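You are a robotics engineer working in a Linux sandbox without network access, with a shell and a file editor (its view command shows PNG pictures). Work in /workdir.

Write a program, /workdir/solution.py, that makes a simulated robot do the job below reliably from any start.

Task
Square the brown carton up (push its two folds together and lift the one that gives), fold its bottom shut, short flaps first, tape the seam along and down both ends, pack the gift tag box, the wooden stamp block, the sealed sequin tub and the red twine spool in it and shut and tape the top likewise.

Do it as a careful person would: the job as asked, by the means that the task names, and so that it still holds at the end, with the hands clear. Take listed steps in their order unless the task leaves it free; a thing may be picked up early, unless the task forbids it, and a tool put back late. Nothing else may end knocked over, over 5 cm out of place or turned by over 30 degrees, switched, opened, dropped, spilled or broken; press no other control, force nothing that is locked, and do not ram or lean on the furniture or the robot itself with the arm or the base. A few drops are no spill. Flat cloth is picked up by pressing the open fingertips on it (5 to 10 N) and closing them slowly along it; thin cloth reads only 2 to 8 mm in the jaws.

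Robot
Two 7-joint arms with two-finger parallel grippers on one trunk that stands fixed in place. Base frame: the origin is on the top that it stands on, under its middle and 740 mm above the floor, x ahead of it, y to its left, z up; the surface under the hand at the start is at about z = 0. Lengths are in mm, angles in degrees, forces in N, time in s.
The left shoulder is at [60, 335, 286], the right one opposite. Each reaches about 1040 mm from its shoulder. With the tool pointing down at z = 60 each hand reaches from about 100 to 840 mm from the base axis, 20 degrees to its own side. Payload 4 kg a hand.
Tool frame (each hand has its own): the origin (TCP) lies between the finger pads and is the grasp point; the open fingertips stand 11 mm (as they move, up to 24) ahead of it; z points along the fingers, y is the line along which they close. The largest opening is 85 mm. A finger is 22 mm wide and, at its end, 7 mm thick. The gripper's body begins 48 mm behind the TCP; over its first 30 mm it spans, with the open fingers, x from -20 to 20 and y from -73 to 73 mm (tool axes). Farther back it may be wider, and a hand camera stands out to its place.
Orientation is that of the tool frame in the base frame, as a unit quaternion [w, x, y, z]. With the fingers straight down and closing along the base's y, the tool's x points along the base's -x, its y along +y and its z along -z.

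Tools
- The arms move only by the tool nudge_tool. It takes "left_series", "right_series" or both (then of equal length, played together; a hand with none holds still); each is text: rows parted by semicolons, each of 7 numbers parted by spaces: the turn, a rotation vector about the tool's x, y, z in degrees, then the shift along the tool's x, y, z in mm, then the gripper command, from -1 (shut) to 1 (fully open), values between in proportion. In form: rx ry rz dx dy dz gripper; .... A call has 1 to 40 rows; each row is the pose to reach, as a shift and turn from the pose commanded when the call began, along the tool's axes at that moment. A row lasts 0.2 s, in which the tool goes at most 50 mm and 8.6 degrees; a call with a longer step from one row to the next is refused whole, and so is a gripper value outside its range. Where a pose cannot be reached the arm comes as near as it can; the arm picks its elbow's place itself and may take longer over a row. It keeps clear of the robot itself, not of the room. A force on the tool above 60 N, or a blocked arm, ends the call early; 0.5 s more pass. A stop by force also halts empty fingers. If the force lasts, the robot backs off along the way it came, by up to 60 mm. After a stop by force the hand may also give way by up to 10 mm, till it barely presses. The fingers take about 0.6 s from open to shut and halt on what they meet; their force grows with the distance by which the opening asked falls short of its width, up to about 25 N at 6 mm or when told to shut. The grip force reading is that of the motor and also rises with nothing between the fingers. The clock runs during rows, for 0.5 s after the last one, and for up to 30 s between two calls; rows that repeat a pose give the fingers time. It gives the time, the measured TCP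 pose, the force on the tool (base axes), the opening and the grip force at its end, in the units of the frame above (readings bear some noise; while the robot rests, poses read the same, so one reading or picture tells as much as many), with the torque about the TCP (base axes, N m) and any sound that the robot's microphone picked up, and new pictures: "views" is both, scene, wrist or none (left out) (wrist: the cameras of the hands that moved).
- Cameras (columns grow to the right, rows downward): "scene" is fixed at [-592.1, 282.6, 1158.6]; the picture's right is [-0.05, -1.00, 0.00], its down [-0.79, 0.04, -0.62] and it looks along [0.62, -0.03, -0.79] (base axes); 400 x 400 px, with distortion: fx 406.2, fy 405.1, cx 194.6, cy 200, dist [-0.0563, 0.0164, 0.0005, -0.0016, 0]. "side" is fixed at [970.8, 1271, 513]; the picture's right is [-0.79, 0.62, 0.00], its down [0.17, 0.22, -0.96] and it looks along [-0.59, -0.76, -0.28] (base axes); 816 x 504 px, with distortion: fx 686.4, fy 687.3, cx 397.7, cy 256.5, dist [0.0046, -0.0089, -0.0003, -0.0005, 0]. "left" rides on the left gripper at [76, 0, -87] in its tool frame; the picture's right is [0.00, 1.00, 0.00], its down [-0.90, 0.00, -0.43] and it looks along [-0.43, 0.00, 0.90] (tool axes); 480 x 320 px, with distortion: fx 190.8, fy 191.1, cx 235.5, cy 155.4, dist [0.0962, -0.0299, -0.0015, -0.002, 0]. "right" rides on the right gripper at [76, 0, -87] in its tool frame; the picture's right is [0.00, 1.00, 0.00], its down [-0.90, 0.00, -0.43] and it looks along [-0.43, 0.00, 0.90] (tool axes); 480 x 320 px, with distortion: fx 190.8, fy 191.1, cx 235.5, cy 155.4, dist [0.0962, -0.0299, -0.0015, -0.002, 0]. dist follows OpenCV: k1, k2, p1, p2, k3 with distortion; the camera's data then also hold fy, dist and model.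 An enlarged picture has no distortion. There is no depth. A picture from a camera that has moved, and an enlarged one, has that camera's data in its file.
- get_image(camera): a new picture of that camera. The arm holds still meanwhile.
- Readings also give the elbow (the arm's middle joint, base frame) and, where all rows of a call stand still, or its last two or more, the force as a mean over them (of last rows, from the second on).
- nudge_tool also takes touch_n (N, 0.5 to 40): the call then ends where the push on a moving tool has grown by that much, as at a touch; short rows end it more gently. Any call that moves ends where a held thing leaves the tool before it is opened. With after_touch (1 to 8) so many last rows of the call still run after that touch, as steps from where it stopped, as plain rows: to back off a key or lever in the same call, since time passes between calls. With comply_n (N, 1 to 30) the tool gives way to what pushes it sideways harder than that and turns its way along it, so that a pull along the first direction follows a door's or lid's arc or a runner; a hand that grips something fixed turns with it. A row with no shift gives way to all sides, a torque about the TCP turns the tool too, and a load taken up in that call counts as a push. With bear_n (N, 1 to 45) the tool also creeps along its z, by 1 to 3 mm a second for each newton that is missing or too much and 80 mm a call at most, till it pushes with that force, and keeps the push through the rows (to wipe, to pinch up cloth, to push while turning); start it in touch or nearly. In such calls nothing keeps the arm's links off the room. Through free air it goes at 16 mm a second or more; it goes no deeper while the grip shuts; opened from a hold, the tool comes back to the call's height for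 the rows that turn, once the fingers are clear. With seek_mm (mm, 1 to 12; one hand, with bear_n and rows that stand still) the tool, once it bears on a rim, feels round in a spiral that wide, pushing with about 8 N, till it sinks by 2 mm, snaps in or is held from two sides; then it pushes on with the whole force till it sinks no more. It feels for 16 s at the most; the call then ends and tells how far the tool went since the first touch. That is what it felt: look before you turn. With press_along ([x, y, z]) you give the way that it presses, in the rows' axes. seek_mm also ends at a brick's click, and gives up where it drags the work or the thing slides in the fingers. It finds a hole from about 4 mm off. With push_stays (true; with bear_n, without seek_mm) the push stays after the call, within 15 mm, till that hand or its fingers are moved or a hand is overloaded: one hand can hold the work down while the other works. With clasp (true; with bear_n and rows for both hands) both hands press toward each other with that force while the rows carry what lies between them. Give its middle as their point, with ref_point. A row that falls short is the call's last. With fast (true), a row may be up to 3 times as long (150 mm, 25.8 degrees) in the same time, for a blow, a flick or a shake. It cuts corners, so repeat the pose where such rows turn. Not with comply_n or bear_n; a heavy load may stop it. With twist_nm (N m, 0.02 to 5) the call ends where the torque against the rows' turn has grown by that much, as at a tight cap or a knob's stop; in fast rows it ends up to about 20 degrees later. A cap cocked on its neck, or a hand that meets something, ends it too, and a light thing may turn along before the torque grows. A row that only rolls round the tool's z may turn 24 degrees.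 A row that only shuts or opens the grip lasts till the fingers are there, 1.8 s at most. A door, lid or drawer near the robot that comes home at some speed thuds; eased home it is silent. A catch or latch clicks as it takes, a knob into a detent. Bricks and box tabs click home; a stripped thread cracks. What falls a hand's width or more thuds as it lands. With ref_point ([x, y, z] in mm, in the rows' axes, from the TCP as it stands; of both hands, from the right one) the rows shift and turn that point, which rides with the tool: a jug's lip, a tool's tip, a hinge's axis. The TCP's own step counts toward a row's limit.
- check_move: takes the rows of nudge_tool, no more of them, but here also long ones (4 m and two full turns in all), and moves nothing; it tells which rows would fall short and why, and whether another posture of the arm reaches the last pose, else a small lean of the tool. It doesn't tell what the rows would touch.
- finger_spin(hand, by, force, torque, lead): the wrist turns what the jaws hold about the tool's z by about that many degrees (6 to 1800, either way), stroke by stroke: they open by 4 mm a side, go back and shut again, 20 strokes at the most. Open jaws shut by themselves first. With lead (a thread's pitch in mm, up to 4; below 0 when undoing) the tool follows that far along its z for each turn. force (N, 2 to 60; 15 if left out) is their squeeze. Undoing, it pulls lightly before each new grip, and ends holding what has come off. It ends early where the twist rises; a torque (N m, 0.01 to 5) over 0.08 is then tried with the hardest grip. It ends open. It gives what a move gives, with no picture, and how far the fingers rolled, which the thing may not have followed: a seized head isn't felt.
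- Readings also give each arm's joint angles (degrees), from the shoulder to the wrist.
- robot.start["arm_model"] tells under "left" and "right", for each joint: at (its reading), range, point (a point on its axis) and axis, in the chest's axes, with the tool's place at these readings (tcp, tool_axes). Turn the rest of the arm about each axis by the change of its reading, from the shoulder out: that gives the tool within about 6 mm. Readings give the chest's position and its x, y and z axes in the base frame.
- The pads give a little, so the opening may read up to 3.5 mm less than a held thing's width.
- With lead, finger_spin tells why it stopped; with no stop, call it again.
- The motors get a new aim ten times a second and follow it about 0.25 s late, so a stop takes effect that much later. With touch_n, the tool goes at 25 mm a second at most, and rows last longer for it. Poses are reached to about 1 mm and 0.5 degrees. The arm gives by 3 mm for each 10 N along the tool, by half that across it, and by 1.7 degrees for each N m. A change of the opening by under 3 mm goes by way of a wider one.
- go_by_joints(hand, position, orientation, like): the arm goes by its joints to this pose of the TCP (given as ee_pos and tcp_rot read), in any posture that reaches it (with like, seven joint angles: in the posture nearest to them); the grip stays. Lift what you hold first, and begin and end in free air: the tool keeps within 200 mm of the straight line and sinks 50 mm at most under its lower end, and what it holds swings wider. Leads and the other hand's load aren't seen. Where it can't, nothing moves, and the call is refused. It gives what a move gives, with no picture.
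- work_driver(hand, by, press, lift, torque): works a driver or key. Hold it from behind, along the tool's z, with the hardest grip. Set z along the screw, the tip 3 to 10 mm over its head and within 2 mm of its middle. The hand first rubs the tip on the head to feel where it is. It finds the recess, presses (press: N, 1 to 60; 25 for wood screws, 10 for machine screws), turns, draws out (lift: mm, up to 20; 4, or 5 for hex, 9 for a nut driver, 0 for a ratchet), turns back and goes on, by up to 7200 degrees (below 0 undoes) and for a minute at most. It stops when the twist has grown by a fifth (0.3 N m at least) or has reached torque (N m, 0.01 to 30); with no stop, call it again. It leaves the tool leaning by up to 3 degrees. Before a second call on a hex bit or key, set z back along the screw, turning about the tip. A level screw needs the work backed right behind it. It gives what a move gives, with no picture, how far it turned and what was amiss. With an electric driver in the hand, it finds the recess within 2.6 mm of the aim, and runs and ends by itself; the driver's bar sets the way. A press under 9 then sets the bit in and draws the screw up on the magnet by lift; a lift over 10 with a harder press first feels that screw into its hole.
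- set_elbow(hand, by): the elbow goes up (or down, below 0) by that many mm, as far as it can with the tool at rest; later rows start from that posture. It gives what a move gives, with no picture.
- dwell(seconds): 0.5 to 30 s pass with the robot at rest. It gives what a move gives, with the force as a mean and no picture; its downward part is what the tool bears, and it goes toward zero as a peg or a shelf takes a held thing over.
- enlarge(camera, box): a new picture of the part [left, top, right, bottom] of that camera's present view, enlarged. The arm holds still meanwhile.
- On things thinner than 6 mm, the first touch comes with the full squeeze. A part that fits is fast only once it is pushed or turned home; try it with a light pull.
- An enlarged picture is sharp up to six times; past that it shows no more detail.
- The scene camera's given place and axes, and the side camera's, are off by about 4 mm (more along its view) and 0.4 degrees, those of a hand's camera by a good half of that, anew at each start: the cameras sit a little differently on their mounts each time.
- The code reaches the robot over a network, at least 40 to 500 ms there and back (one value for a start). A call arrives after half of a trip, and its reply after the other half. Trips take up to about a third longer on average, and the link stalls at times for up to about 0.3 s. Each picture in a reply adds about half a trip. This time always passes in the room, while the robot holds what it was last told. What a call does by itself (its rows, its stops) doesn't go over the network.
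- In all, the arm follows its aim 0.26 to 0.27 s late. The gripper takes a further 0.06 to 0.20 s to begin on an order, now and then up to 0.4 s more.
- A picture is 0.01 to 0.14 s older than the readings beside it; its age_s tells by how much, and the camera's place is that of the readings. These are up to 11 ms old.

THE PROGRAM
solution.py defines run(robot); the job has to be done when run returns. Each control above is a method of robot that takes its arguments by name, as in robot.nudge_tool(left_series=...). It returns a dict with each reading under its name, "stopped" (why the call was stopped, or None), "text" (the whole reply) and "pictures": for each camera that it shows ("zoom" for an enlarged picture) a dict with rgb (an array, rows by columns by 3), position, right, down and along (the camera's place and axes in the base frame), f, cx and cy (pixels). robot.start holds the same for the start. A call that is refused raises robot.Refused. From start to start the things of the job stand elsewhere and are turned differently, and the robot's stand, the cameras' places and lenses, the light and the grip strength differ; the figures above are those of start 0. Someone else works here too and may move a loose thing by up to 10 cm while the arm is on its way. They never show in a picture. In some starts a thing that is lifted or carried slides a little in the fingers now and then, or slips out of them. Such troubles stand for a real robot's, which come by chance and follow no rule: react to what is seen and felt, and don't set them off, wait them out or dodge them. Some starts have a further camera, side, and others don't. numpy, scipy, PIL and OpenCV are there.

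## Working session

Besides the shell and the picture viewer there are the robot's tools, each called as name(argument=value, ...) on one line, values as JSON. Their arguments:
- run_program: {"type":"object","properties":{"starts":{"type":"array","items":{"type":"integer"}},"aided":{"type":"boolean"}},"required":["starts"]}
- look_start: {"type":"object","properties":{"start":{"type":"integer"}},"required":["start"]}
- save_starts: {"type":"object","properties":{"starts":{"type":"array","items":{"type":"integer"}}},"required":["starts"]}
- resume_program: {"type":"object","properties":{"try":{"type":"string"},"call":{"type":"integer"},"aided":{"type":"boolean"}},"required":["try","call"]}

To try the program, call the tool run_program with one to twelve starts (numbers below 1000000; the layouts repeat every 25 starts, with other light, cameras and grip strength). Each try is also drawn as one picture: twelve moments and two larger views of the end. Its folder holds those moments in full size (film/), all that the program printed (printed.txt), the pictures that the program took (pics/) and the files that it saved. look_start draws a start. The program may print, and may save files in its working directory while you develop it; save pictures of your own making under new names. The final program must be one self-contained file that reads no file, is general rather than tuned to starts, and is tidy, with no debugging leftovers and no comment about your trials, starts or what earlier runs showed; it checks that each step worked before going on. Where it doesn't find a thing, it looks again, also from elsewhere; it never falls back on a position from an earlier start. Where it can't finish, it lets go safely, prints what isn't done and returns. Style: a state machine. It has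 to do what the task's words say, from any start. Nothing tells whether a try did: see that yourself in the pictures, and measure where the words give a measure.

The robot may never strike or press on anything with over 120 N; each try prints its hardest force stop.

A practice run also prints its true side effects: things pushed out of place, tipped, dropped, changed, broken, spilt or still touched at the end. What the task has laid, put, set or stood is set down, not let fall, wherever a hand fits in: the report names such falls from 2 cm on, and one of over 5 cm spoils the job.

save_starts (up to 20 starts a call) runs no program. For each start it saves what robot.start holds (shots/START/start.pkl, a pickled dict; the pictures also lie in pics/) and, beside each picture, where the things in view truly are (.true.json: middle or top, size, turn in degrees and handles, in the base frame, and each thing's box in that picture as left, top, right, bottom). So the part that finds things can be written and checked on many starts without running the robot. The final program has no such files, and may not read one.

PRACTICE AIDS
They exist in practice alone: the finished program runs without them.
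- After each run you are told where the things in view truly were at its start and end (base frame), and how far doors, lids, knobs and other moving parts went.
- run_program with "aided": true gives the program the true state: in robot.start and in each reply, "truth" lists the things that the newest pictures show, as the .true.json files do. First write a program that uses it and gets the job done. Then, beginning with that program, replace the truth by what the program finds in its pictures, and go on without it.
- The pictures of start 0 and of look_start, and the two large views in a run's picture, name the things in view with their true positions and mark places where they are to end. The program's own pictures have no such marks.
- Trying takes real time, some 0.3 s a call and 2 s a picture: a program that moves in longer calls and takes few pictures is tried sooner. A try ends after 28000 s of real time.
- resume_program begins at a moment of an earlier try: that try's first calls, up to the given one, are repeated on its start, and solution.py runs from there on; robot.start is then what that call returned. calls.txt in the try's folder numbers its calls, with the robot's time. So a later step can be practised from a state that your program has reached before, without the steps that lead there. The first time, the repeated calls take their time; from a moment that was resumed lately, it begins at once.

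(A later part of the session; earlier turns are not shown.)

View /workdir/dev/m.png

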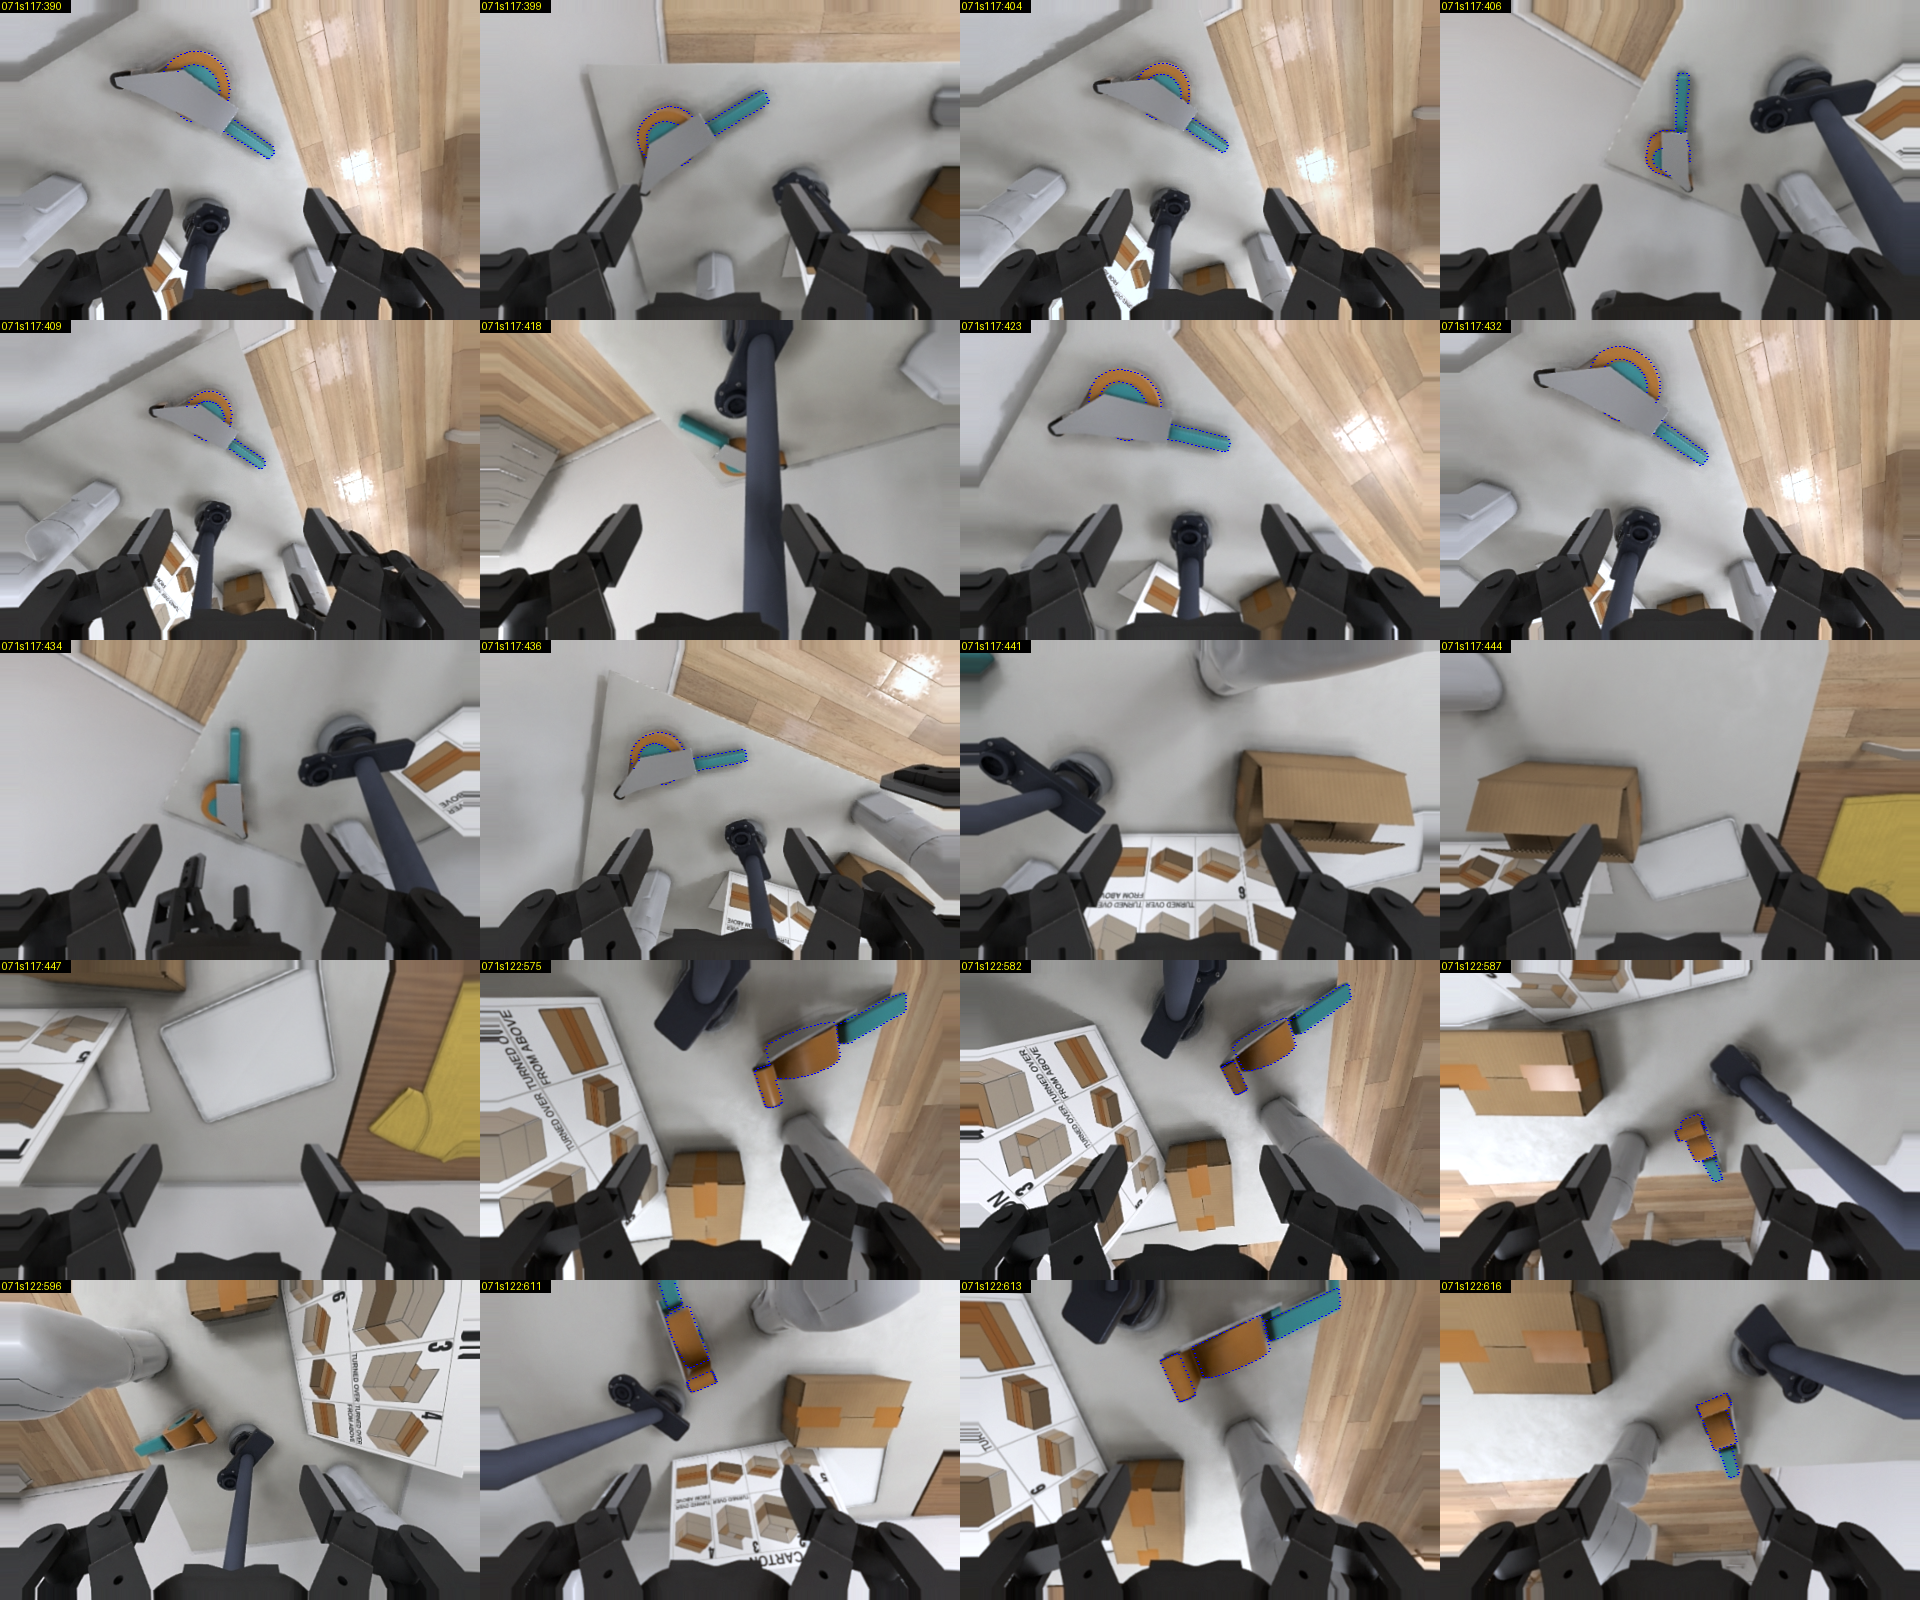

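```bash
cd /workdir && wc -l src/* && cat src/a_geom.py src/b_arm.py
```

```text
   210 src/a_geom.py
   214 src/b_arm.py
   260 src/c_rig.py
   114 src/d_things.py
   370 src/e_vision.py
   218 src/f_moves.py
   916 src/g_job.py
  2302 total
"""Squares a flat carton up, shuts and tapes its bottom, packs four things in it and shuts and tapes its top.

The job is a state machine (class Job). Each state looks first, acts, checks what came of it and names the
next state. Lengths are in mm, angles in degrees, forces in N; places are in the robot's base frame.
"""
import collections
import functools
import itertools
import math
import re

import cv2
import numpy as np
from scipy.spatial.transform import Rotation


class Trouble(Exception):
    """A step did not go as it should."""


class NoWay(Trouble):
    """An arm cannot get to where it is wanted."""


# ---------------------------------------------------------------------------------------------- geometry

X, Y, UP = np.eye(3)
norm = np.linalg.norm


def vec(*values):
    return np.array(values, float)


def unit(v):
    return np.asarray(v, float) / norm(v)


def sin(degrees):
    return math.sin(math.radians(degrees))


def cos(degrees):
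    return math.cos(math.radians(degrees))


def wrap(degrees, period=360):
    return (degrees + period / 2) % period - period / 2


def heading(degrees):
    return vec(cos(degrees), sin(degrees), 0)


def bearing(v):
    return math.degrees(math.atan2(v[1], v[0]))


def rot(axis, degrees):
    return Rotation.from_rotvec(unit(axis) * degrees, degrees=True).as_matrix()


def turn_between(a, b):
    """The rotation vector, in a's axes, that takes orientation a to b."""
    return Rotation.from_matrix(a.T @ b).as_rotvec(degrees=True)


def axes(z, x):
    """The orientation with this z axis whose x axis is nearest to x."""
    z = unit(z)
    x = unit(x - z * (x @ z))
    return np.column_stack([x, np.cross(z, x), z])


def leaning(toward, angle, camera=None):
    """Fingers down, the hand leaning toward a level direction, its camera on that side or on the one given."""
    return axes(-UP * cos(angle) - toward * sin(angle), toward if camera is None else camera)


def step_count(a, b, mm, deg):
    return max(1, math.ceil(max(norm(b[0] - a[0]) / mm, norm(turn_between(a[1], b[1])) / deg)))


def steps(a, b, count):
    """So many even steps from pose a, which is left out, to pose b."""
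    turn = turn_between(a[1], b[1])
    return [(a[0] + (b[0] - a[0]) * t, a[1] @ Rotation.from_rotvec(turn * t, degrees=True).as_matrix())
            for t in np.arange(1, count + 1) / count]


def track(poses):
    """The poses with steps between them."""
    return [poses[0]] + [step for a, b in zip(poses, poses[1:]) for step in steps(a, b, step_count(a, b, 45, 15))]


def sweep(first, last, step=6):
    return np.linspace(first, last, int(abs(last - first) / step) + 2)


def shifted(pose, by):
    return (pose[0] + by, *pose[1:])


def placed(frame, pose):
    """The pose that is given in the frame."""
    return frame[0] + frame[1] @ pose[0], frame[1] @ pose[1]


def seen_from(frame, pose):
    """The pose as it is given in the frame."""
    return (pose[0] - frame[0]) @ frame[1], frame[1].T @ pose[1]


class Spot:
    """A place on the bench with a heading; x points along the heading and y to its left."""

    def __init__(self, centre, yaw):
        self.centre = vec(centre[0], centre[1], 0)
        self.yaw = float(yaw)
        self.x, self.y = heading(yaw), heading(yaw + 90)
        self.axes = np.column_stack([self.x, self.y, UP])

    def at(self, x=0.0, y=0.0, z=0.0):
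        return self.centre + self.x * x + self.y * y + UP * z

    def place(self, points):
        return self.centre + np.asarray(points, float) @ self.axes.T

    def local(self, points):
        return (points - self.centre) @ self.axes

    def moved(self, x=0.0, y=0.0, turn=0.0):
        return Spot(self.at(x, y), self.yaw + turn)

    def near(self, other, mm, deg=360):
        return norm(self.centre - other.centre) <= mm and abs(wrap(self.yaw - other.yaw)) <= deg

    def toward(self, other, share):
        return Spot(self.centre + (other.centre - self.centre) * share, self.yaw + wrap(other.yaw - self.yaw) * share)

    def along_with(self, before, rider):
        """Where a rider comes to lie when its carrier moves from before to here."""
        return Spot(self.place(before.local(rider.centre)), rider.yaw + self.yaw - before.yaw)

    def outline(self, xs, ys):
        return self.place([[xs[0], ys[0], 0], [xs[1], ys[0], 0], [xs[1], ys[1], 0], [xs[0], ys[1], 0]])[:, :2]

    def block(self, xs, ys, zs, name):
        middle = self.at(np.mean(xs), np.mean(ys), np.mean(zs))
        return Block(middle, vec(np.ptp(xs), np.ptp(ys), np.ptp(zs)) / 2, self.axes, name)


class Solid:
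    """An obstacle. It gives its distance from points, and tells which of the balls round an arm it can meet."""

    meets = slice(2, None)


class Block(Solid):
    def __init__(self, centre, half, orientation, name):
        self.centre, self.half, self.orientation, self.name = centre, half, orientation, name

    def distance(self, points):
        beyond = np.abs((points - self.centre) @ self.orientation) - self.half
        return norm(np.maximum(beyond, 0), axis=-1) + np.minimum(beyond.max(-1), 0)


class Rod(Solid):
    def __init__(self, a, b, radius, name):
        self.a, self.span, self.radius, self.name = vec(*a), vec(*b) - a, radius, name

    def distance(self, points):
        offset = points - self.a
        along = np.clip(offset @ self.span / (self.span @ self.span), 0, 1)
        return norm(offset - along[..., None] * self.span, axis=-1) - self.radius


class Balls(Solid):
    def __init__(self, centres, radii, name, meets=Solid.meets):
        self.centres, self.radii, self.name, self.meets = centres, radii, name, meets

    def distance(self, points):
        square = (points ** 2).sum(-1)[..., None] - 2 * points @ self.centres.T + (self.centres ** 2).sum(-1)
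        return (np.sqrt(np.maximum(square, 0)) - self.radii).min(-1)


def box(xs, ys, zs):
    return vec(*itertools.product(xs, ys, zs))


def drum(x, y, radius, *zs):
    return vec(*[vec(x, y, z) + heading(angle) * radius for z in zs for angle in range(0, 360, 20)])


def disc(centre, radius):
    return np.array([centre[:2] + heading(angle)[:2] * radius for angle in range(0, 360, 30)])


def hull(points):
    return cv2.convexHull(np.asarray(points, np.float32))[:, 0].astype(float)


def apart(a, b):
    """The gap between two convex outlines; below 0 where they overlap."""
    edges = np.r_[a - np.roll(a, 1, 0), b - np.roll(b, 1, 0)]
    normals = edges[:, ::-1] * [1, -1] / norm(edges, axis=1, keepdims=True)
    a, b = a @ normals.T, b @ normals.T
    return np.maximum(a.min(0) - b.max(0), b.min(0) - a.max(0)).max()


# ---------------------------------------------------------------------------------------------- the robot's shape

# Balls that wrap an arm: from joint, to joint, share of the way, axis of the offset, offset, radius.
ARM_BALLS = [(1, 3, 0, 1, 32, 52), (1, 3, 0, 1, -32, 52), (1, 3, .2, 1, 22, 46), (1, 3, .2, 1, -22, 46),
             (1, 3, .38, 1, 0, 50), (1, 3, .52, 1, 0, 46), (1, 3, .66, 1, 0, 50), (1, 3, .82, 3, 20, 44),
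             (1, 3, .82, 3, -20, 44), (1, 3, 1, 3, 30, 50), (1, 3, 1, 3, -30, 50), (3, 5, .25, 3, 18, 42),
             (3, 5, .25, 3, -18, 42), (3, 5, .45, 3, 0, 42), (3, 5, .62, 3, 0, 40), (3, 5, .8, 5, 0, 50),
             (3, 5, 1, 5, 27, 42), (3, 5, 1, 5, -27, 42), (5, 6, .35, 5, 0, 52), (5, 6, .7, 5, 0, 40)]
ARM_MIX = np.array([np.eye(7)[a] * (1 - t) + np.eye(7)[b] * t for a, b, t, _, _, _ in ARM_BALLS])
ARM_SIDE = np.array([np.eye(7)[axis] * offset for _, _, _, axis, offset, _ in ARM_BALLS])
ARM_RADII = vec(*[ball[5] for ball in ARM_BALLS])
WRIST = 15                              # from this ball on, the pose of the tool decides where they are
# Balls that wrap a hand without its fingers: x, y, z in the tool frame, radius.
HAND_BALLS = vec([0, 0, -140, 42], [0, 0, -100, 40], [0, 0, -70, 24], [76, 0, -92, 24], [45, 0, -110, 18],
                 [-42, 0, -100, 22], [58, 30, -160, 22], [58, -30, -160, 22])
HAND_CAMERA = vec(76, 0, -87)
OPEN, SHUT = 85.0, 0.0
GIVE = vec(.65, .65, .3)                # how far a hand that points down gives, in mm for each N
TRUNK = [Rod([-12, 0, 110], [-159, 0, 729], 24, 'mast'), Rod([-159, 0, 760], [-120, 0, 870], 75, 'head'),
         Block(vec(-15, 0, 105), vec(92, 28, 20), np.eye(3), 'bracket'), Rod([0, 0, 0], [0, 0, 50], 48, 'foot')]


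def tip_reach(opening):
    """How far the fingertips stand ahead of the TCP."""
    return 24 - 13 * (opening / OPEN) ** 2


def hand_balls(opening):
    half, tip = opening / 2, tip_reach(opening)
    finger = [(half + 4, tip - 9, 9), (half + 6, tip - 28, 12), (half * .7 + 20, tip - 55, 20), (half * .4 + 28, -80, 22)]
    return np.r_[HAND_BALLS, [[0, side * y, z, radius] for side in (1, -1) for y, z, radius in finger]]


def hand_room(pose, opening, solids):
    """The gap between the hand at that pose and the nearest of the solids."""
    balls = hand_balls(opening)
    centres = pose[0] + balls[:, :3] @ pose[1].T
    return min(((solid.distance(centres) - balls[:, 3]).min() for solid in solids), default=math.inf)


def fingertips_at(point, orientation, opening=SHUT, normal=None):
    """The pose with the middle of the fingertips at point, or with their edge on the plane through it."""
    position = point - orientation[:, 2] * tip_reach(opening)
    if normal is not None:
        across = np.abs(normal @ orientation)
        position = position + normal * (across[0] * 11 + across[1] * (opening / 2 + 7))
    return position, orientation, opening


class Chain:
    """The kinematics of one arm. Its methods take a batch of postures."""

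    def __init__(self, start, name):
        model, chest = start['arm_model'][name], vec(*start['chest position'])
        self.zero, self.limits = vec(*model['at']), vec(*model['range'])
        self.points, self.tcp = vec(*model['point']) + chest, vec(*model['tcp']) + chest
        self.axes = np.array([unit(axis) for axis in model['axis']])
        self.tool = Rotation.from_matrix(vec(*model['tool_axes']).T).as_matrix()
        self.cross = np.array([np.cross(np.eye(3), axis) for axis in self.axes])
        self.base = self.points[0] * [1, 1, 0]
        self.pedestal = Rod(self.base, self.base + UP * 230, 52, 'pedestal')

    def forward(self, q):
        """The tool's position and orientation, and the joints' points and axes."""
        angle = np.radians(np.atleast_2d(q) - self.zero)[..., None, None]
        turns = np.eye(3) + np.sin(angle) * self.cross + (1 - np.cos(angle)) * (self.cross @ self.cross)
        count = len(turns)
        turn, shift = np.broadcast_to(np.eye(3), (count, 3, 3)), np.zeros((count, 3))
        points, joint_axes = np.empty((count, 7, 3)), np.empty((count, 7, 3))
        for i in range(7):
            points[:, i], joint_axes[:, i] = turn @ self.points[i] + shift, turn @ self.axes[i]
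            turn = turn @ turns[:, i]
            shift = points[:, i] - turn @ self.points[i]
        return turn @ self.tcp + shift, turn @ self.tool, points, joint_axes

    def follow(self, pose, q, rounds):
        """The postures that reach the pose with the least change, as rows do, and whether each got there."""
        q = np.atleast_2d(q).copy()
        for _ in range(rounds):
            position, orientation, points, joint_axes = self.forward(q)
            turn = Rotation.from_matrix(pose[1] @ orientation.transpose(0, 2, 1)).as_rotvec()
            error = np.c_[(pose[0] - position) / 300, turn]
            there = np.abs(error).max(1) < 3e-3
            if there.all():
                break
            rates = np.concatenate([np.cross(joint_axes, position[:, None] - points) / 300, joint_axes], 2)
            weights = np.linalg.solve(rates.transpose(0, 2, 1) @ rates + 1e-3 * np.eye(6), error[..., None])
            change = np.degrees(rates @ weights)[..., 0]
            q += change * 30 / np.maximum(np.abs(change).max(1, keepdims=True), 30)
        return q, there

    def slack(self, q):
        """How far the joints are from their limits. The elbow's angle, which no posture changes, counts fourfold."""
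        return (np.minimum(q - self.limits[:, 0], self.limits[:, 1] - q) * [1, 1, 1, 4, 1, 1, 1]).min(-1)

    def postures(self, pose):
        """A spread of postures that reach the pose."""
        def mirrored(q, i):
            other = q.copy()
            other[:, i:i + 3] = q[:, i:i + 3] * [1, -1, 1] + [180, 0, 180]
            return other

        seeds = np.random.default_rng(0).uniform(*self.limits.T, (48, 7)) * .8
        q, there = self.follow(pose, seeds, 22)
        q = q[there]
        q = np.where(q[:, 3:4] < 0, mirrored(q, 2), q)
        q = np.r_[q, mirrored(q, 0)]
        q = wrap(np.r_[q, mirrored(q, 4)])
        q = q[self.slack(q) > 2]
        return self.follow(pose, q, 4)[0] if len(q) else q

    def balls(self, q, tool):
        position, orientation, points, joint_axes = self.forward(q)
        hand = tool[:, :3] @ orientation.transpose(0, 2, 1) + position[:, None]
        return np.concatenate([ARM_MIX @ points + ARM_SIDE @ joint_axes, hand], 1), np.r_[ARM_RADII, tool[:, 3]]

    def through(self, q, poses):
        """The postures that the arm goes through while it follows the poses from that posture."""
        return np.array([q := self.follow(pose, q, 6)[0][0] for pose in track(poses)])

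    def swept(self, postures, tool):
        """The room that the arm takes up in all these postures. Of balls that nearly coincide, one is kept."""
        centres, radii = self.balls(postures, tool)
        balls = np.c_[centres.reshape(-1, 3), np.tile(radii, len(postures))]
        balls = balls[np.unique(np.round(balls / [30, 30, 30, 15]), axis=0, return_index=True)[1]]
        return Balls(balls[:, :3], balls[:, 3] + 2, 'later')

    def gaps(self, q, tool, obstacles):
        """For each obstacle, and last for the arm itself, the gap to each ball in each posture."""
        centres, radii = self.balls(q, tool)
        gaps = np.full((len(obstacles) + 1, *centres.shape[:2]), 1e3)
        for gap, obstacle in zip(gaps, obstacles):
            gap[:, obstacle.meets] = obstacle.distance(centres[:, obstacle.meets]) - radii[obstacle.meets]
        own = gaps[-1]
        own[:, WRIST:] = self.pedestal.distance(centres[:, WRIST:]) - radii[WRIST:]
        to_upper_arm = (norm(centres[:, 18:, None] - centres[:, None, :7], axis=-1) - radii[:7]).min(-1)
        own[:, 18:] = np.minimum(own[:, 18:], to_upper_arm - radii[18:])
        return gaps

    def clearance(self, q, tool, obstacles):
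        return self.gaps(q, tool, obstacles).min((0, 2))


def joint_path(first, last, free, limits, attempts, rng):
    """Postures joined by free straight moves that lead from first to last, or None."""
    def free_share(a, b):
        count = int(np.abs(b - a).max() / 3) + 1
        shares = np.arange(1, count + 1) / count
        good = free(a + (b - a) * shares[:, None])
        return 1.0 if good.all() else max(0.0, shares[good.argmin()] - 2 / count)

    def grow(tree, toward, most):
        nearest = int(norm(np.array([node for node, _ in tree]) - toward, axis=1).argmin())
        node = tree[nearest][0]
        toward = node + (toward - node) * min(1, most / max(norm(toward - node), 1e-9))
        share = free_share(node, toward)
        if share > 0:
            tree.append((node + (toward - node) * share, nearest))
        return share

    def back_to_root(tree):
        index, nodes = len(tree) - 1, []
        while index >= 0:
            node, index = tree[index]
            nodes.append(node)
        return nodes

    def shortened(path):
        for _ in range(60):
            i, j = sorted(rng.choice(len(path) - 1, 2, replace=False))
            a, b = (path[k] + (path[k + 1] - path[k]) * rng.uniform() for k in (i, j))
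            if rng.uniform() < .5:
                if free_share(a, b) == 1:
                    path = path[:i + 1] + [a, b] + path[j + 1:]
            else:
                middle = path[j] / 2 + (path[j - 1] + path[j + 1]) / 4
                if free_share(path[j - 1], middle) == 1 and free_share(middle, path[j + 1]) == 1:
                    path[j] = middle
        kept = [0]
        while kept[-1] < len(path) - 1:
            i = kept[-1]
            kept.append(next(j for j in range(len(path) - 1, i, -1) if j == i + 1 or free_share(path[i], path[j]) == 1))
        return [path[i] for i in kept]

    if free_share(first, last) == 1:
        return [first, last]
    trees = [(first, -1)], [(last, -1)]
    for attempt in range(attempts):
        near_line = np.clip(first + (last - first) * rng.uniform() + rng.normal(0, 30, 7), *limits.T)
        sample = rng.uniform(*limits.T) if attempt % 8 < 2 else near_line
        one, other = trees[attempt % 2], trees[1 - attempt % 2]
        if grow(one, sample, 60) > 0 and grow(other, one[-1][0], 1e3) == 1:
            return shortened(back_to_root(trees[0])[::-1] + back_to_root(trees[1])[1:])
    return None


def eased(path, free, cost, rng):
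    """The path, bent a stretch at a time to wherever it stays free and costs less."""
    way = np.r_[0, np.cumsum(norm(np.diff(path, axis=0), axis=1))]
    shares = np.linspace(0, 1, int(way[-1] / 5) + 3)
    path = np.column_stack([np.interp(shares * way[-1], way, joint) for joint in np.transpose(path)])
    for _ in range(150):
        first, last = np.sort(rng.uniform(-.3, 1.3, 2).clip(0, 1))
        bump = np.sin(np.pi * ((shares - first) / (last - first + 1e-6)).clip(0, 1))
        bends = rng.normal(size=(16, 1, 7)) * (last - first) * rng.uniform(2, 25) * bump[:, None]
        bends[0] = 0
        bent = path + bends
        for number in cost(bent).argsort()[:3]:
            if number == 0 or free(bent[number, bump > 1e-3]).all():
                path = bent[number]
                break
    return list(path)
```

```bash
cd /workdir && cat src/c_rig.py
```

```text
# ---------------------------------------------------------------------------------------------- moving the arms

class Hand:
    """One arm and its gripper: what was last read, what was last asked for and what it carries."""

    def __init__(self, name, start):
        self.name, self.chain, self.eye = name, Chain(start, name), Eye()
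        self.load, self.weight = None, 0.0
        self.read(start)
        self.pose, self.opening = self.measured, min(self.width, OPEN)
        if name in start['pictures']:
            self.eye.sight(start['pictures'][name], self.measured, self.width)

    def read(self, reply):
        w, x, y, z = reply[self.name + '_tcp_rot']
        self.measured = vec(*reply[self.name + '_ee_pos']), Rotation.from_quat([x, y, z, w]).as_matrix()
        self.force = vec(*reply[self.name + '_contact_force']) + UP * self.weight
        self.width = reply[self.name + '_width']
        self.q = vec(*reply[self.name + '_joint angles'])

    def shape(self, opening=None):
        balls = hand_balls(self.width if opening is None else opening)
        return balls if self.load is None else np.r_[balls, self.load]

    def usual(self, q):
        """Which postures lie on the one side of the wrist or shoulder that this arm works on."""
        return q[:, 5] > -5 if self.name == 'left' else (q[:, 1] < 0) & (q[:, 2] < 0)


class Rig:
    """Both arms, moved by absolute poses. A pose is (position, orientation) or (position, orientation, opening)."""

    def __init__(self, robot):
        self.robot = robot
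        self.left, self.right = Hand('left', robot.start), Hand('right', robot.start)
        self.scenery, self.bench = {}, None
        self.heard = []
        self.rng = np.random.default_rng(0)

    def call(self, control, **arguments):
        try:
            reply = getattr(self.robot, control)(**arguments)
        except self.robot.Refused as refusal:
            raise NoWay(f'{control} was refused: {refusal}') from None
        if 'left_ee_pos' in reply:
            self.left.read(reply)
            self.right.read(reply)
        for sounds in re.findall(r'heard: (.*)', reply['text']):
            self.heard += re.findall(r'[a-z]+', sounds)
        return reply

    def wait(self, seconds):
        self.call('dwell', seconds=seconds)

    def sight(self, hand):
        picture = self.call('get_image', camera=hand.name)['pictures'][hand.name]
        return hand.eye.sight(picture, hand.measured, hand.width)

    def move(self, paths, mm=45, deg=8, **options):
        """Takes each hand through its poses, in step and along straight lines. Tells whether a touch ended it."""
        while True:
            rows = self.rows(paths, mm, deg)
            total = len(next(iter(rows.values())))
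            done, touched = self.play({hand: series[:40] for hand, series in rows.items()}, options)
            if touched or done == total:
                return touched
            paths = {hand: series[done:] for hand, series in rows.items()}

    def go(self, hand, *poses, **options):
        return self.move({hand: poses}, **options)

    def grip(self, hand, opening):
        self.go(hand, (*hand.pose, opening), (*hand.pose, opening))

    def elbow_to(self, hand, height):
        self.call('set_elbow', hand=hand.name, by=float(height - hand.chain.forward(hand.q)[2][0, 3, 2]))

    @staticmethod
    def rows(paths, mm, deg):
        rows = {hand: [(*hand.pose, hand.opening)] for hand in paths}
        for poses in zip(*paths.values()):
            count = max(step_count(rows[hand][-1], pose, mm + 1e-6, deg + 1e-6) for hand, pose in zip(paths, poses))
            for series, pose in zip(rows.values(), poses):
                opening = pose[2] if len(pose) > 2 else series[-1][2]
                series += [(*step, opening) for step in steps(series[-1], pose, count)]
        return {hand: series[1:] for hand, series in rows.items()}

    def play(self, rows, options):
        """One call of the arms. Gives the number of rows that are done and whether a touch ended it."""
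        def text(hand, row):
            position, orientation = hand.pose
            numbers = *turn_between(orientation, row[1]), *(row[0] - position) @ orientation, row[2] / OPEN * 2 - 1
            return ' '.join(f'{number:.3f}' for number in numbers)

        series = {hand.name + '_series': ';'.join(text(hand, row) for row in rows[hand]) for hand in rows}
        reply = self.call('nudge_tool', **series, **options)
        stop, done = reply['stopped'] or '', len(next(iter(rows.values())))
        stop_row = re.search(r'stopped in row (\d+)', stop)
        if stop_row:
            done = min(done, int(stop_row[1]))
        short = any(float(mm) > 6 or float(deg) > 4
                    for mm, deg in re.findall(r'short by ([\d.]+) mm and ([\d.]+) deg', reply['text']))
        for hand in rows:
            *pose, hand.opening = rows[hand][done - 1]
            hand.pose = hand.measured if stop or short or norm(hand.force) < 2 else tuple(pose)
            if 'bear_n' in options and not stop:
                hand.pose = shifted(hand.measured, -GIVE * hand.force)
        if stop:
            self.left.pose, self.right.pose = self.left.measured, self.right.measured
        if 'held thing left' in stop:
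            if any(hand.load is not None and hand.name + ' hand' in stop for hand in rows):
                raise Trouble('the load slipped out of the fingers')
        elif stop and 'as much as was asked' not in stop:
            raise Trouble(stop.split(';')[0])
        if short:
            raise NoWay('a pose is out of reach')
        return done, 'as much as was asked' in stop

    def other(self, hand):
        return self.right if hand is self.left else self.left

    def obstacles(self, hand, ignoring=()):
        """What the arm can meet. Where the hands work side by side, the 'other hand' alone may be ignored."""
        other = self.other(hand)
        solids = [*TRUNK, other.chain.pedestal, *sum(self.scenery.values(), [])]
        if 'other arm' not in ignoring:
            (centres,), radii = other.chain.balls(other.q, other.shape())
            solids += [Balls(centres[:WRIST], radii[:WRIST], 'other arm'),
                       Balls(centres[WRIST:], radii[WRIST:], 'other arm', slice(2, WRIST)),
                       Balls(centres[WRIST:], radii[WRIST:], 'other hand', slice(WRIST, None))]
        return [solid for solid in solids if solid.name not in ignoring]

    def rate(self, hand, poses, ignoring=(), shape=None, like=None, later=()):
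        """Postures at the first pose, best first, each with the room that it keeps while it follows the rest."""
        chain, obstacles = hand.chain, [*self.obstacles(hand, ('bench', *ignoring)), *later]
        if shape is None:
            shape = hand.shape(max((pose[2] for pose in poses if len(pose) > 2), default=None))
        q, there = chain.follow(poses[0], hand.q if like is None else like, 20)
        spread = chain.postures(poses[0]) if like is None else q[:0]
        first = q = np.r_[spread[hand.usual(spread)], q[there]]
        room = np.full(len(q), 50.0)
        for pose in track(poses):
            if not len(q):
                break
            q, there = chain.follow(pose, q, 5)
            room = np.minimum.reduce([room, chain.clearance(q, shape, obstacles), chain.slack(q) * 2.5])
            alive = there & (room > -30)
            q, first, room = q[alive], first[alive], room[alive]
        order = np.argsort(.08 * norm(first - hand.q, axis=1) - room)
        return [(first[i], room[i]) for i in order]

    def best(self, hand, choices, enough=20, least=-15, **options):
        """The number of the first list of poses that leaves enough room, else of the one that leaves most."""
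        most, found = least, None
        for number, poses in enumerate(choices):
            room = max((room for _, room in self.rate(hand, poses, **options)), default=-math.inf)
            if room >= enough:
                return number
            if room > most:
                most, found = room, number
        return found

    def choose(self, hand, choices, **options):
        number = self.best(hand, choices, **options)
        if number is None:
            raise NoWay(f'the {hand.name} hand cannot get there')
        return choices[number]

    def pair(self, paths, ignoring):
        """A posture for each arm at its first pose, such that both can follow the rest in step and stay apart."""
        firsts, rooms, ways = [], [], []
        for hand, poses in paths.items():
            rated = self.rate(hand, poses, (*ignoring, 'other arm'))[:30]
            if not rated:
                raise NoWay(f'the {hand.name} hand cannot get there')
            q, room = map(np.array, zip(*rated))
            firsts.append(q)
            rooms.append(room)
            way = [q := hand.chain.follow(pose, q, 8)[0] for pose in poses]
            ways.append([hand.chain.balls(q, hand.shape()) for q in way[::len(way) // 8 + 1] + way[-1:]])
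        room = np.minimum.outer(*rooms)
        for (centres, radii), (others, other_radii) in zip(*ways):
            gaps = norm(centres[:, None, :, None] - others[:, None], axis=-1) - np.add.outer(radii, other_radii)
            gaps[..., WRIST:, WRIST:] = math.inf
            room = np.minimum(room, gaps.min((2, 3)) - 15)
        costs = np.add.outer(*[.08 * norm(q - hand.q, axis=1) for hand, q in zip(paths, firsts)]) - room
        return [q[i] for q, i in zip(firsts, np.unravel_index(costs.argmin(), costs.shape))]

    def travel(self, hand, poses, **options):
        """Takes the hand round all obstacles to the first pose, in a posture that suits the poses after it.

        A load is carried by a short way, low, and over the bench rather than over the floor.
        """
        chain, obstacles, goals, loaded = hand.chain, self.obstacles(hand), [], hand.load is not None
        opening = poses[0][2] if len(poses[0]) > 2 else hand.opening
        shape = np.r_[hand.shape(), hand_balls(opening)[len(HAND_BALLS):]]
        rated = self.rate(hand, poses, **options)
        least = np.clip(max((room for _, room in rated), default=0) - 10, -12, 20)
        for goal, room in rated:
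            if room >= least and all(np.abs(goal - other).max() > 25 for other in goals):
                goals.append(goal)
        extra = vec(*[10 * solid.name.startswith('other') for solid in obstacles], 0)

        def spare(q):
            return (chain.gaps(q, shape, obstacles).min(2).T - margins).min(1)

        def carried(q):
            """Where the load is, and how far inside the bench's edges."""
            position, orientation, _, _ = chain.forward(q)
            middle = position + orientation @ hand.load[:, :3].mean(0)
            return middle, -self.bench.local(middle)[:, :2].max(1)

        def free(q):
            good = (spare(q) > 0) & (chain.forward(q)[0][:, 2] < 680) & (chain.slack(q) > 1)
            return good & (carried(q)[1] > inland) if loaded else good

        def cost(paths):
            middle, inside = (part.reshape(*paths.shape[:2], -1) for part in carried(paths.reshape(-1, 7)))
            toll = np.maximum(middle[:, 1:, 2], 130) / 200 + np.maximum(170 - inside[:, 1:, 0], 0) / 60
            joints = norm(np.diff(paths, axis=1), axis=2) ** 2 / 10 + np.maximum(8 - chain.slack(paths[:, 1:]), 0)
            return (joints + toll * norm(np.diff(middle, axis=1), axis=2)).sum(1)

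        stages = [(16, 700, 60), (12, 2000, 30)] * loaded + [(22, 400, -1e3), (14, 1000, -1e3), (10, 4000, -1e3)]
        for (most, attempts, inland), goal in itertools.product(stages, goals[:4]):
            ends = np.array([hand.q, goal])
            margins = np.minimum(most + extra, chain.gaps(ends, shape, obstacles).min((1, 2)) - 1)
            inland = min(inland, *carried(ends)[1] - 5) if loaded else inland
            path = joint_path(hand.q, goal, free, chain.limits * .97, attempts, self.rng)
            if path:
                path = eased(path, free, cost, self.rng) if loaded else path
                return self.trace(hand, path, (*poses[0][:2], opening), lambda q: spare(q)[0] > -6)
        raise NoWay(f'no free way for the {hand.name} arm')

    def trace(self, hand, path, goal, safe):
        """Follows a path of postures by rows, and sets the elbow right wherever the rows would let it stray."""
        chain = hand.chain
        postures = np.concatenate([np.linspace(a, b, int(np.abs(b - a).max()) + 2)[1:] for a, b in zip(path, path[1:])])
        poses = [(*pose, goal[2]) for pose in zip(*chain.forward(postures)[:2])][:-1] + [goal]
        marks, last = [], hand.pose
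        for i, pose in enumerate(poses):
            if i + 1 == len(poses) or step_count(last, poses[i + 1], 46, 8) > 1 or i - ([0] + marks)[-1] > 12:
                marks.append(i)
                last = pose
        while marks:
            q, count = hand.q, 0
            for i in marks:
                q, there = chain.follow(poses[i], q, 6)
                stray = np.abs(q - postures[i]).max()
                if count and (not there[0] or stray > 30 or stray > 5 and (chain.slack(q)[0] < 4 or not safe(q))):
                    break
                count += 1
            self.go(hand, *[poses[i] for i in marks[:count]], mm=49, deg=8.5)
            i, marks = marks[count - 1], marks[count:]
            if np.abs(hand.q - postures[i]).max() > 6:
                x, y, z, w = Rotation.from_matrix(poses[i][1]).as_quat().tolist()
                self.call('go_by_joints', hand=hand.name, position=poses[i][0].tolist(), orientation=[w, x, y, z],
                          like=postures[i].tolist())
                hand.pose = hand.measured
```

```bash
cd /workdir && cat src/d_things.py
```

```text
# ---------------------------------------------------------------------------------------------- the things
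# Bench, leaflet and carton share one convention: x runs along the bench toward the left arm, y toward its front.

BENCH = (-1280, 0), (-780, 0)           # from the left end of its front edge
BENCH_PARTS = (-250, -200), (-640, -220), (-1020, -90), (-250, -520), (-1020, -480)
LEAFLET, LEAFLET_SLOPE = ((-210, 210), (-96, 96)), 60
TRAY = (-100, 100), (-140, 140)
TRAY_RIM, TRAY_FLOOR = 10, 4
FLAT = (-260, 110), (-125.5, 125.5)     # from the middle of the wall that stays on the bench
LONG_WALL, SHORT_WALL, FLAP = 220, 150, 75
HALF_LENGTH, HALF_WIDTH = 112, 77       # from the carton's middle to the hinges of its flaps
SHORT_HINGE, LONG_HINGE, LID = 48, 52, 52   # heights over the middle of the walls
OPEN_END = 127
# For each way that the carton stands: the height of its walls' middle, and how far it reaches in y and z.
STANCES = {'tube': (78, (-OPEN_END, OPEN_END), 158), 'bottom up': (OPEN_END, (-79, 79), 2 * OPEN_END),
           'on its side': (78, (-LID, OPEN_END), 158), 'upright': (LID, (-79, 79), LID + OPEN_END)}
SHUTTING = {'bottom up': 'bottom', 'upright': 'top'}
FLAP_RESTS = (0, 81), (0, 81), (0, 53, 90), (0, 53, 90)     # as made, folded and sprung back, taped down
STANDING = (-HALF_LENGTH - 3, HALF_LENGTH + 3), (-HALF_WIDTH - 2, HALF_WIDTH + 2)
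FLOOR = 8

# The tape gun's frame: the origin is in the handle, x points to the nose and z up when it lies flat.
GUN = (-55, 252), (-47, 82)
ROLLER, ROLLER_RADIUS = vec(238, -33, 0), 11
GUN_PARTS = {'handle': box((-58, 69), (-9, 12), (-14, 14)), 'roll': drum(128, 28, 53, -24, 24),
             'hub': drum(128, 28, 37, 26), 'under hub': drum(128, 28, 37, -26), 'knob': drum(128, 28, 12, 30),
             'roller': drum(*ROLLER[:2], ROLLER_RADIUS, -24, 24),
             'plate': np.c_[[54, 54, 158, 238, 231, 158], [-14, 40, 40, -28, -38, -25], [-29] * 6]}
GUN_BALLS = vec([-40, 0, 0, 20], [-10, 0, 0, 20], [190, -10, 0, 35], [235, -28, 0, 32],
                *[[133 + 26 * cos(angle), 27 + 26 * sin(angle), 0, 33] for angle in range(0, 360, 72)])
HANDLE = 21
GUN_GRIP = vec(30, 0, 2), leaning(-X, 50, camera=X)
GUN_WEIGHT = 4.3
# How the gun lies: rolled about its handle, its nose raised, and so far off the bench. It can rest on four sides.
GUN_LIES = LIES_FLAT, _, _, _ = (0, 0, 0), (90, 7, 0), (180, 4, 0), (-90, 22, 0)
# For each of these, how it is to be set down so that it comes to rest one side nearer to flat.
GUN_TURNED = LIES_FLAT, (30, -6, 0), (-80, -15, 0), (-30, -6, 0)


def gun_frame(gun, lie):
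    """The gun's origin and axes when it lies at that spot in that way."""
    rolled, raised, off = lie
    turn = rot(Y, -raised) @ rot(X, rolled)
    return gun.at(z=off - min((part @ turn[2]).min() for part in GUN_PARTS.values())), gun.axes @ turn


def gun_in_hand(hold):
    """Balls that wrap the gun, in the frame of a hand that has this pose on it."""
    return np.c_[(GUN_BALLS[:, :3] - hold[0]) @ hold[1], GUN_BALLS[:, 3]]


class Item:
    """A thing to pack: its size and looks, its place along the carton and what it stands on there, and how it is held.

    The hand leans by `lean` toward the carton's middle and grips at `hold`: so far along its length and so high.
    """

    def __init__(self, name, size, colour, round_, place, support, lean, hold):
        self.name, self.size, self.colour, self.round = name, size, colour, round_
        self.place, self.support, self.lean, self.hold = place, support, lean, vec(hold[0], 0, hold[1])
        self.symmetry = 0 if round_ else 90 if size[0] == size[1] else 180

    def grip(self, spot, base):
        """The pose of the hand that holds it when it stands at that spot and height."""
        return spot.place(self.hold) + UP * base, leaning(spot.x, self.lean)

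    def in_hand(self):
        """Balls that wrap it, in the frame of the hand that holds it."""
        length, width, height = self.size
        centres = vec(*[(x, 0, height / 2) for x in ((width - length) / 2, (length - width) / 2)]) - self.hold
        return np.c_[centres @ leaning(vec(1, 0, 0), self.lean), [36, 36]]


ITEMS = [Item('gift tag box', (110, 54, 32), 'teal', False, 50, 0, 15, (15, 31)),
         Item('wooden stamp block', (52, 52, 24), 'wood', False, 58, 32, 15, (0, 25)),
         Item('sealed sequin tub', (44, 44, 50), 'pink', True, -82, 0, 21, (0, 38)),
         Item('red twine spool', (45, 45, 60), 'red', True, -32, 0, 10, (0, 44))]

STEPS = {'square': 'squaring the carton up', 'bottom': 'shutting and taping its bottom',
         **{item.name: f'packing the {item.name}' for item in ITEMS},
         'top': 'shutting and taping its top', 'tidy': 'putting the tape gun and the tray back'}


def room_solids(bench):
    (end, _), (back, _) = BENCH
    return [bench.block((end, 1000), (back, 0), (-200, 0), 'bench'),
            bench.block((end - 500, 1000), (back - 500, back), (-800, 2000), 'wall'),
            bench.block((end - 500, end + 5), (back, 2000), (-800, 2000), 'wall'),
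            bench.block((end, 50), (back, back + 250), (730, 1100), 'shelf')]


def leaflet_solids(leaflet):
    foot, top = leaflet.at(y=96), leaflet.at(y=96 - 306 * cos(LEAFLET_SLOPE), z=306 * sin(LEAFLET_SLOPE))
    board = Block((foot + top) / 2, vec(210, 4, norm(top - foot) / 2), axes(top - foot, leaflet.x), 'leaflet')
    return [board, leaflet.block((-135, 135), (-96, 26), (0, 120), 'leaflet'),
            leaflet.block(*LEAFLET, (0, 3), 'leaflet')]


def carton_solids(carton, stance):
    _, ys, top = STANCES[stance]
    return [carton.block((-HALF_LENGTH - 3, HALF_LENGTH + 3), ys, (0, top), 'carton')]


def item_solids(item, spot):
    length, width, height = item.size
    return [spot.block((-length / 2, length / 2), (-width / 2, width / 2), (0, TRAY_FLOOR + height), item.name)]


def gun_solids(gun, lie):
    origin, frame = gun_frame(gun, lie)
    centres, radii = origin + GUN_BALLS[:, :3] @ frame.T, GUN_BALLS[:, 3]
    return [Balls(centres[:2], radii[:2], 'handle'), Balls(centres[2:], radii[2:], 'gun')]
```

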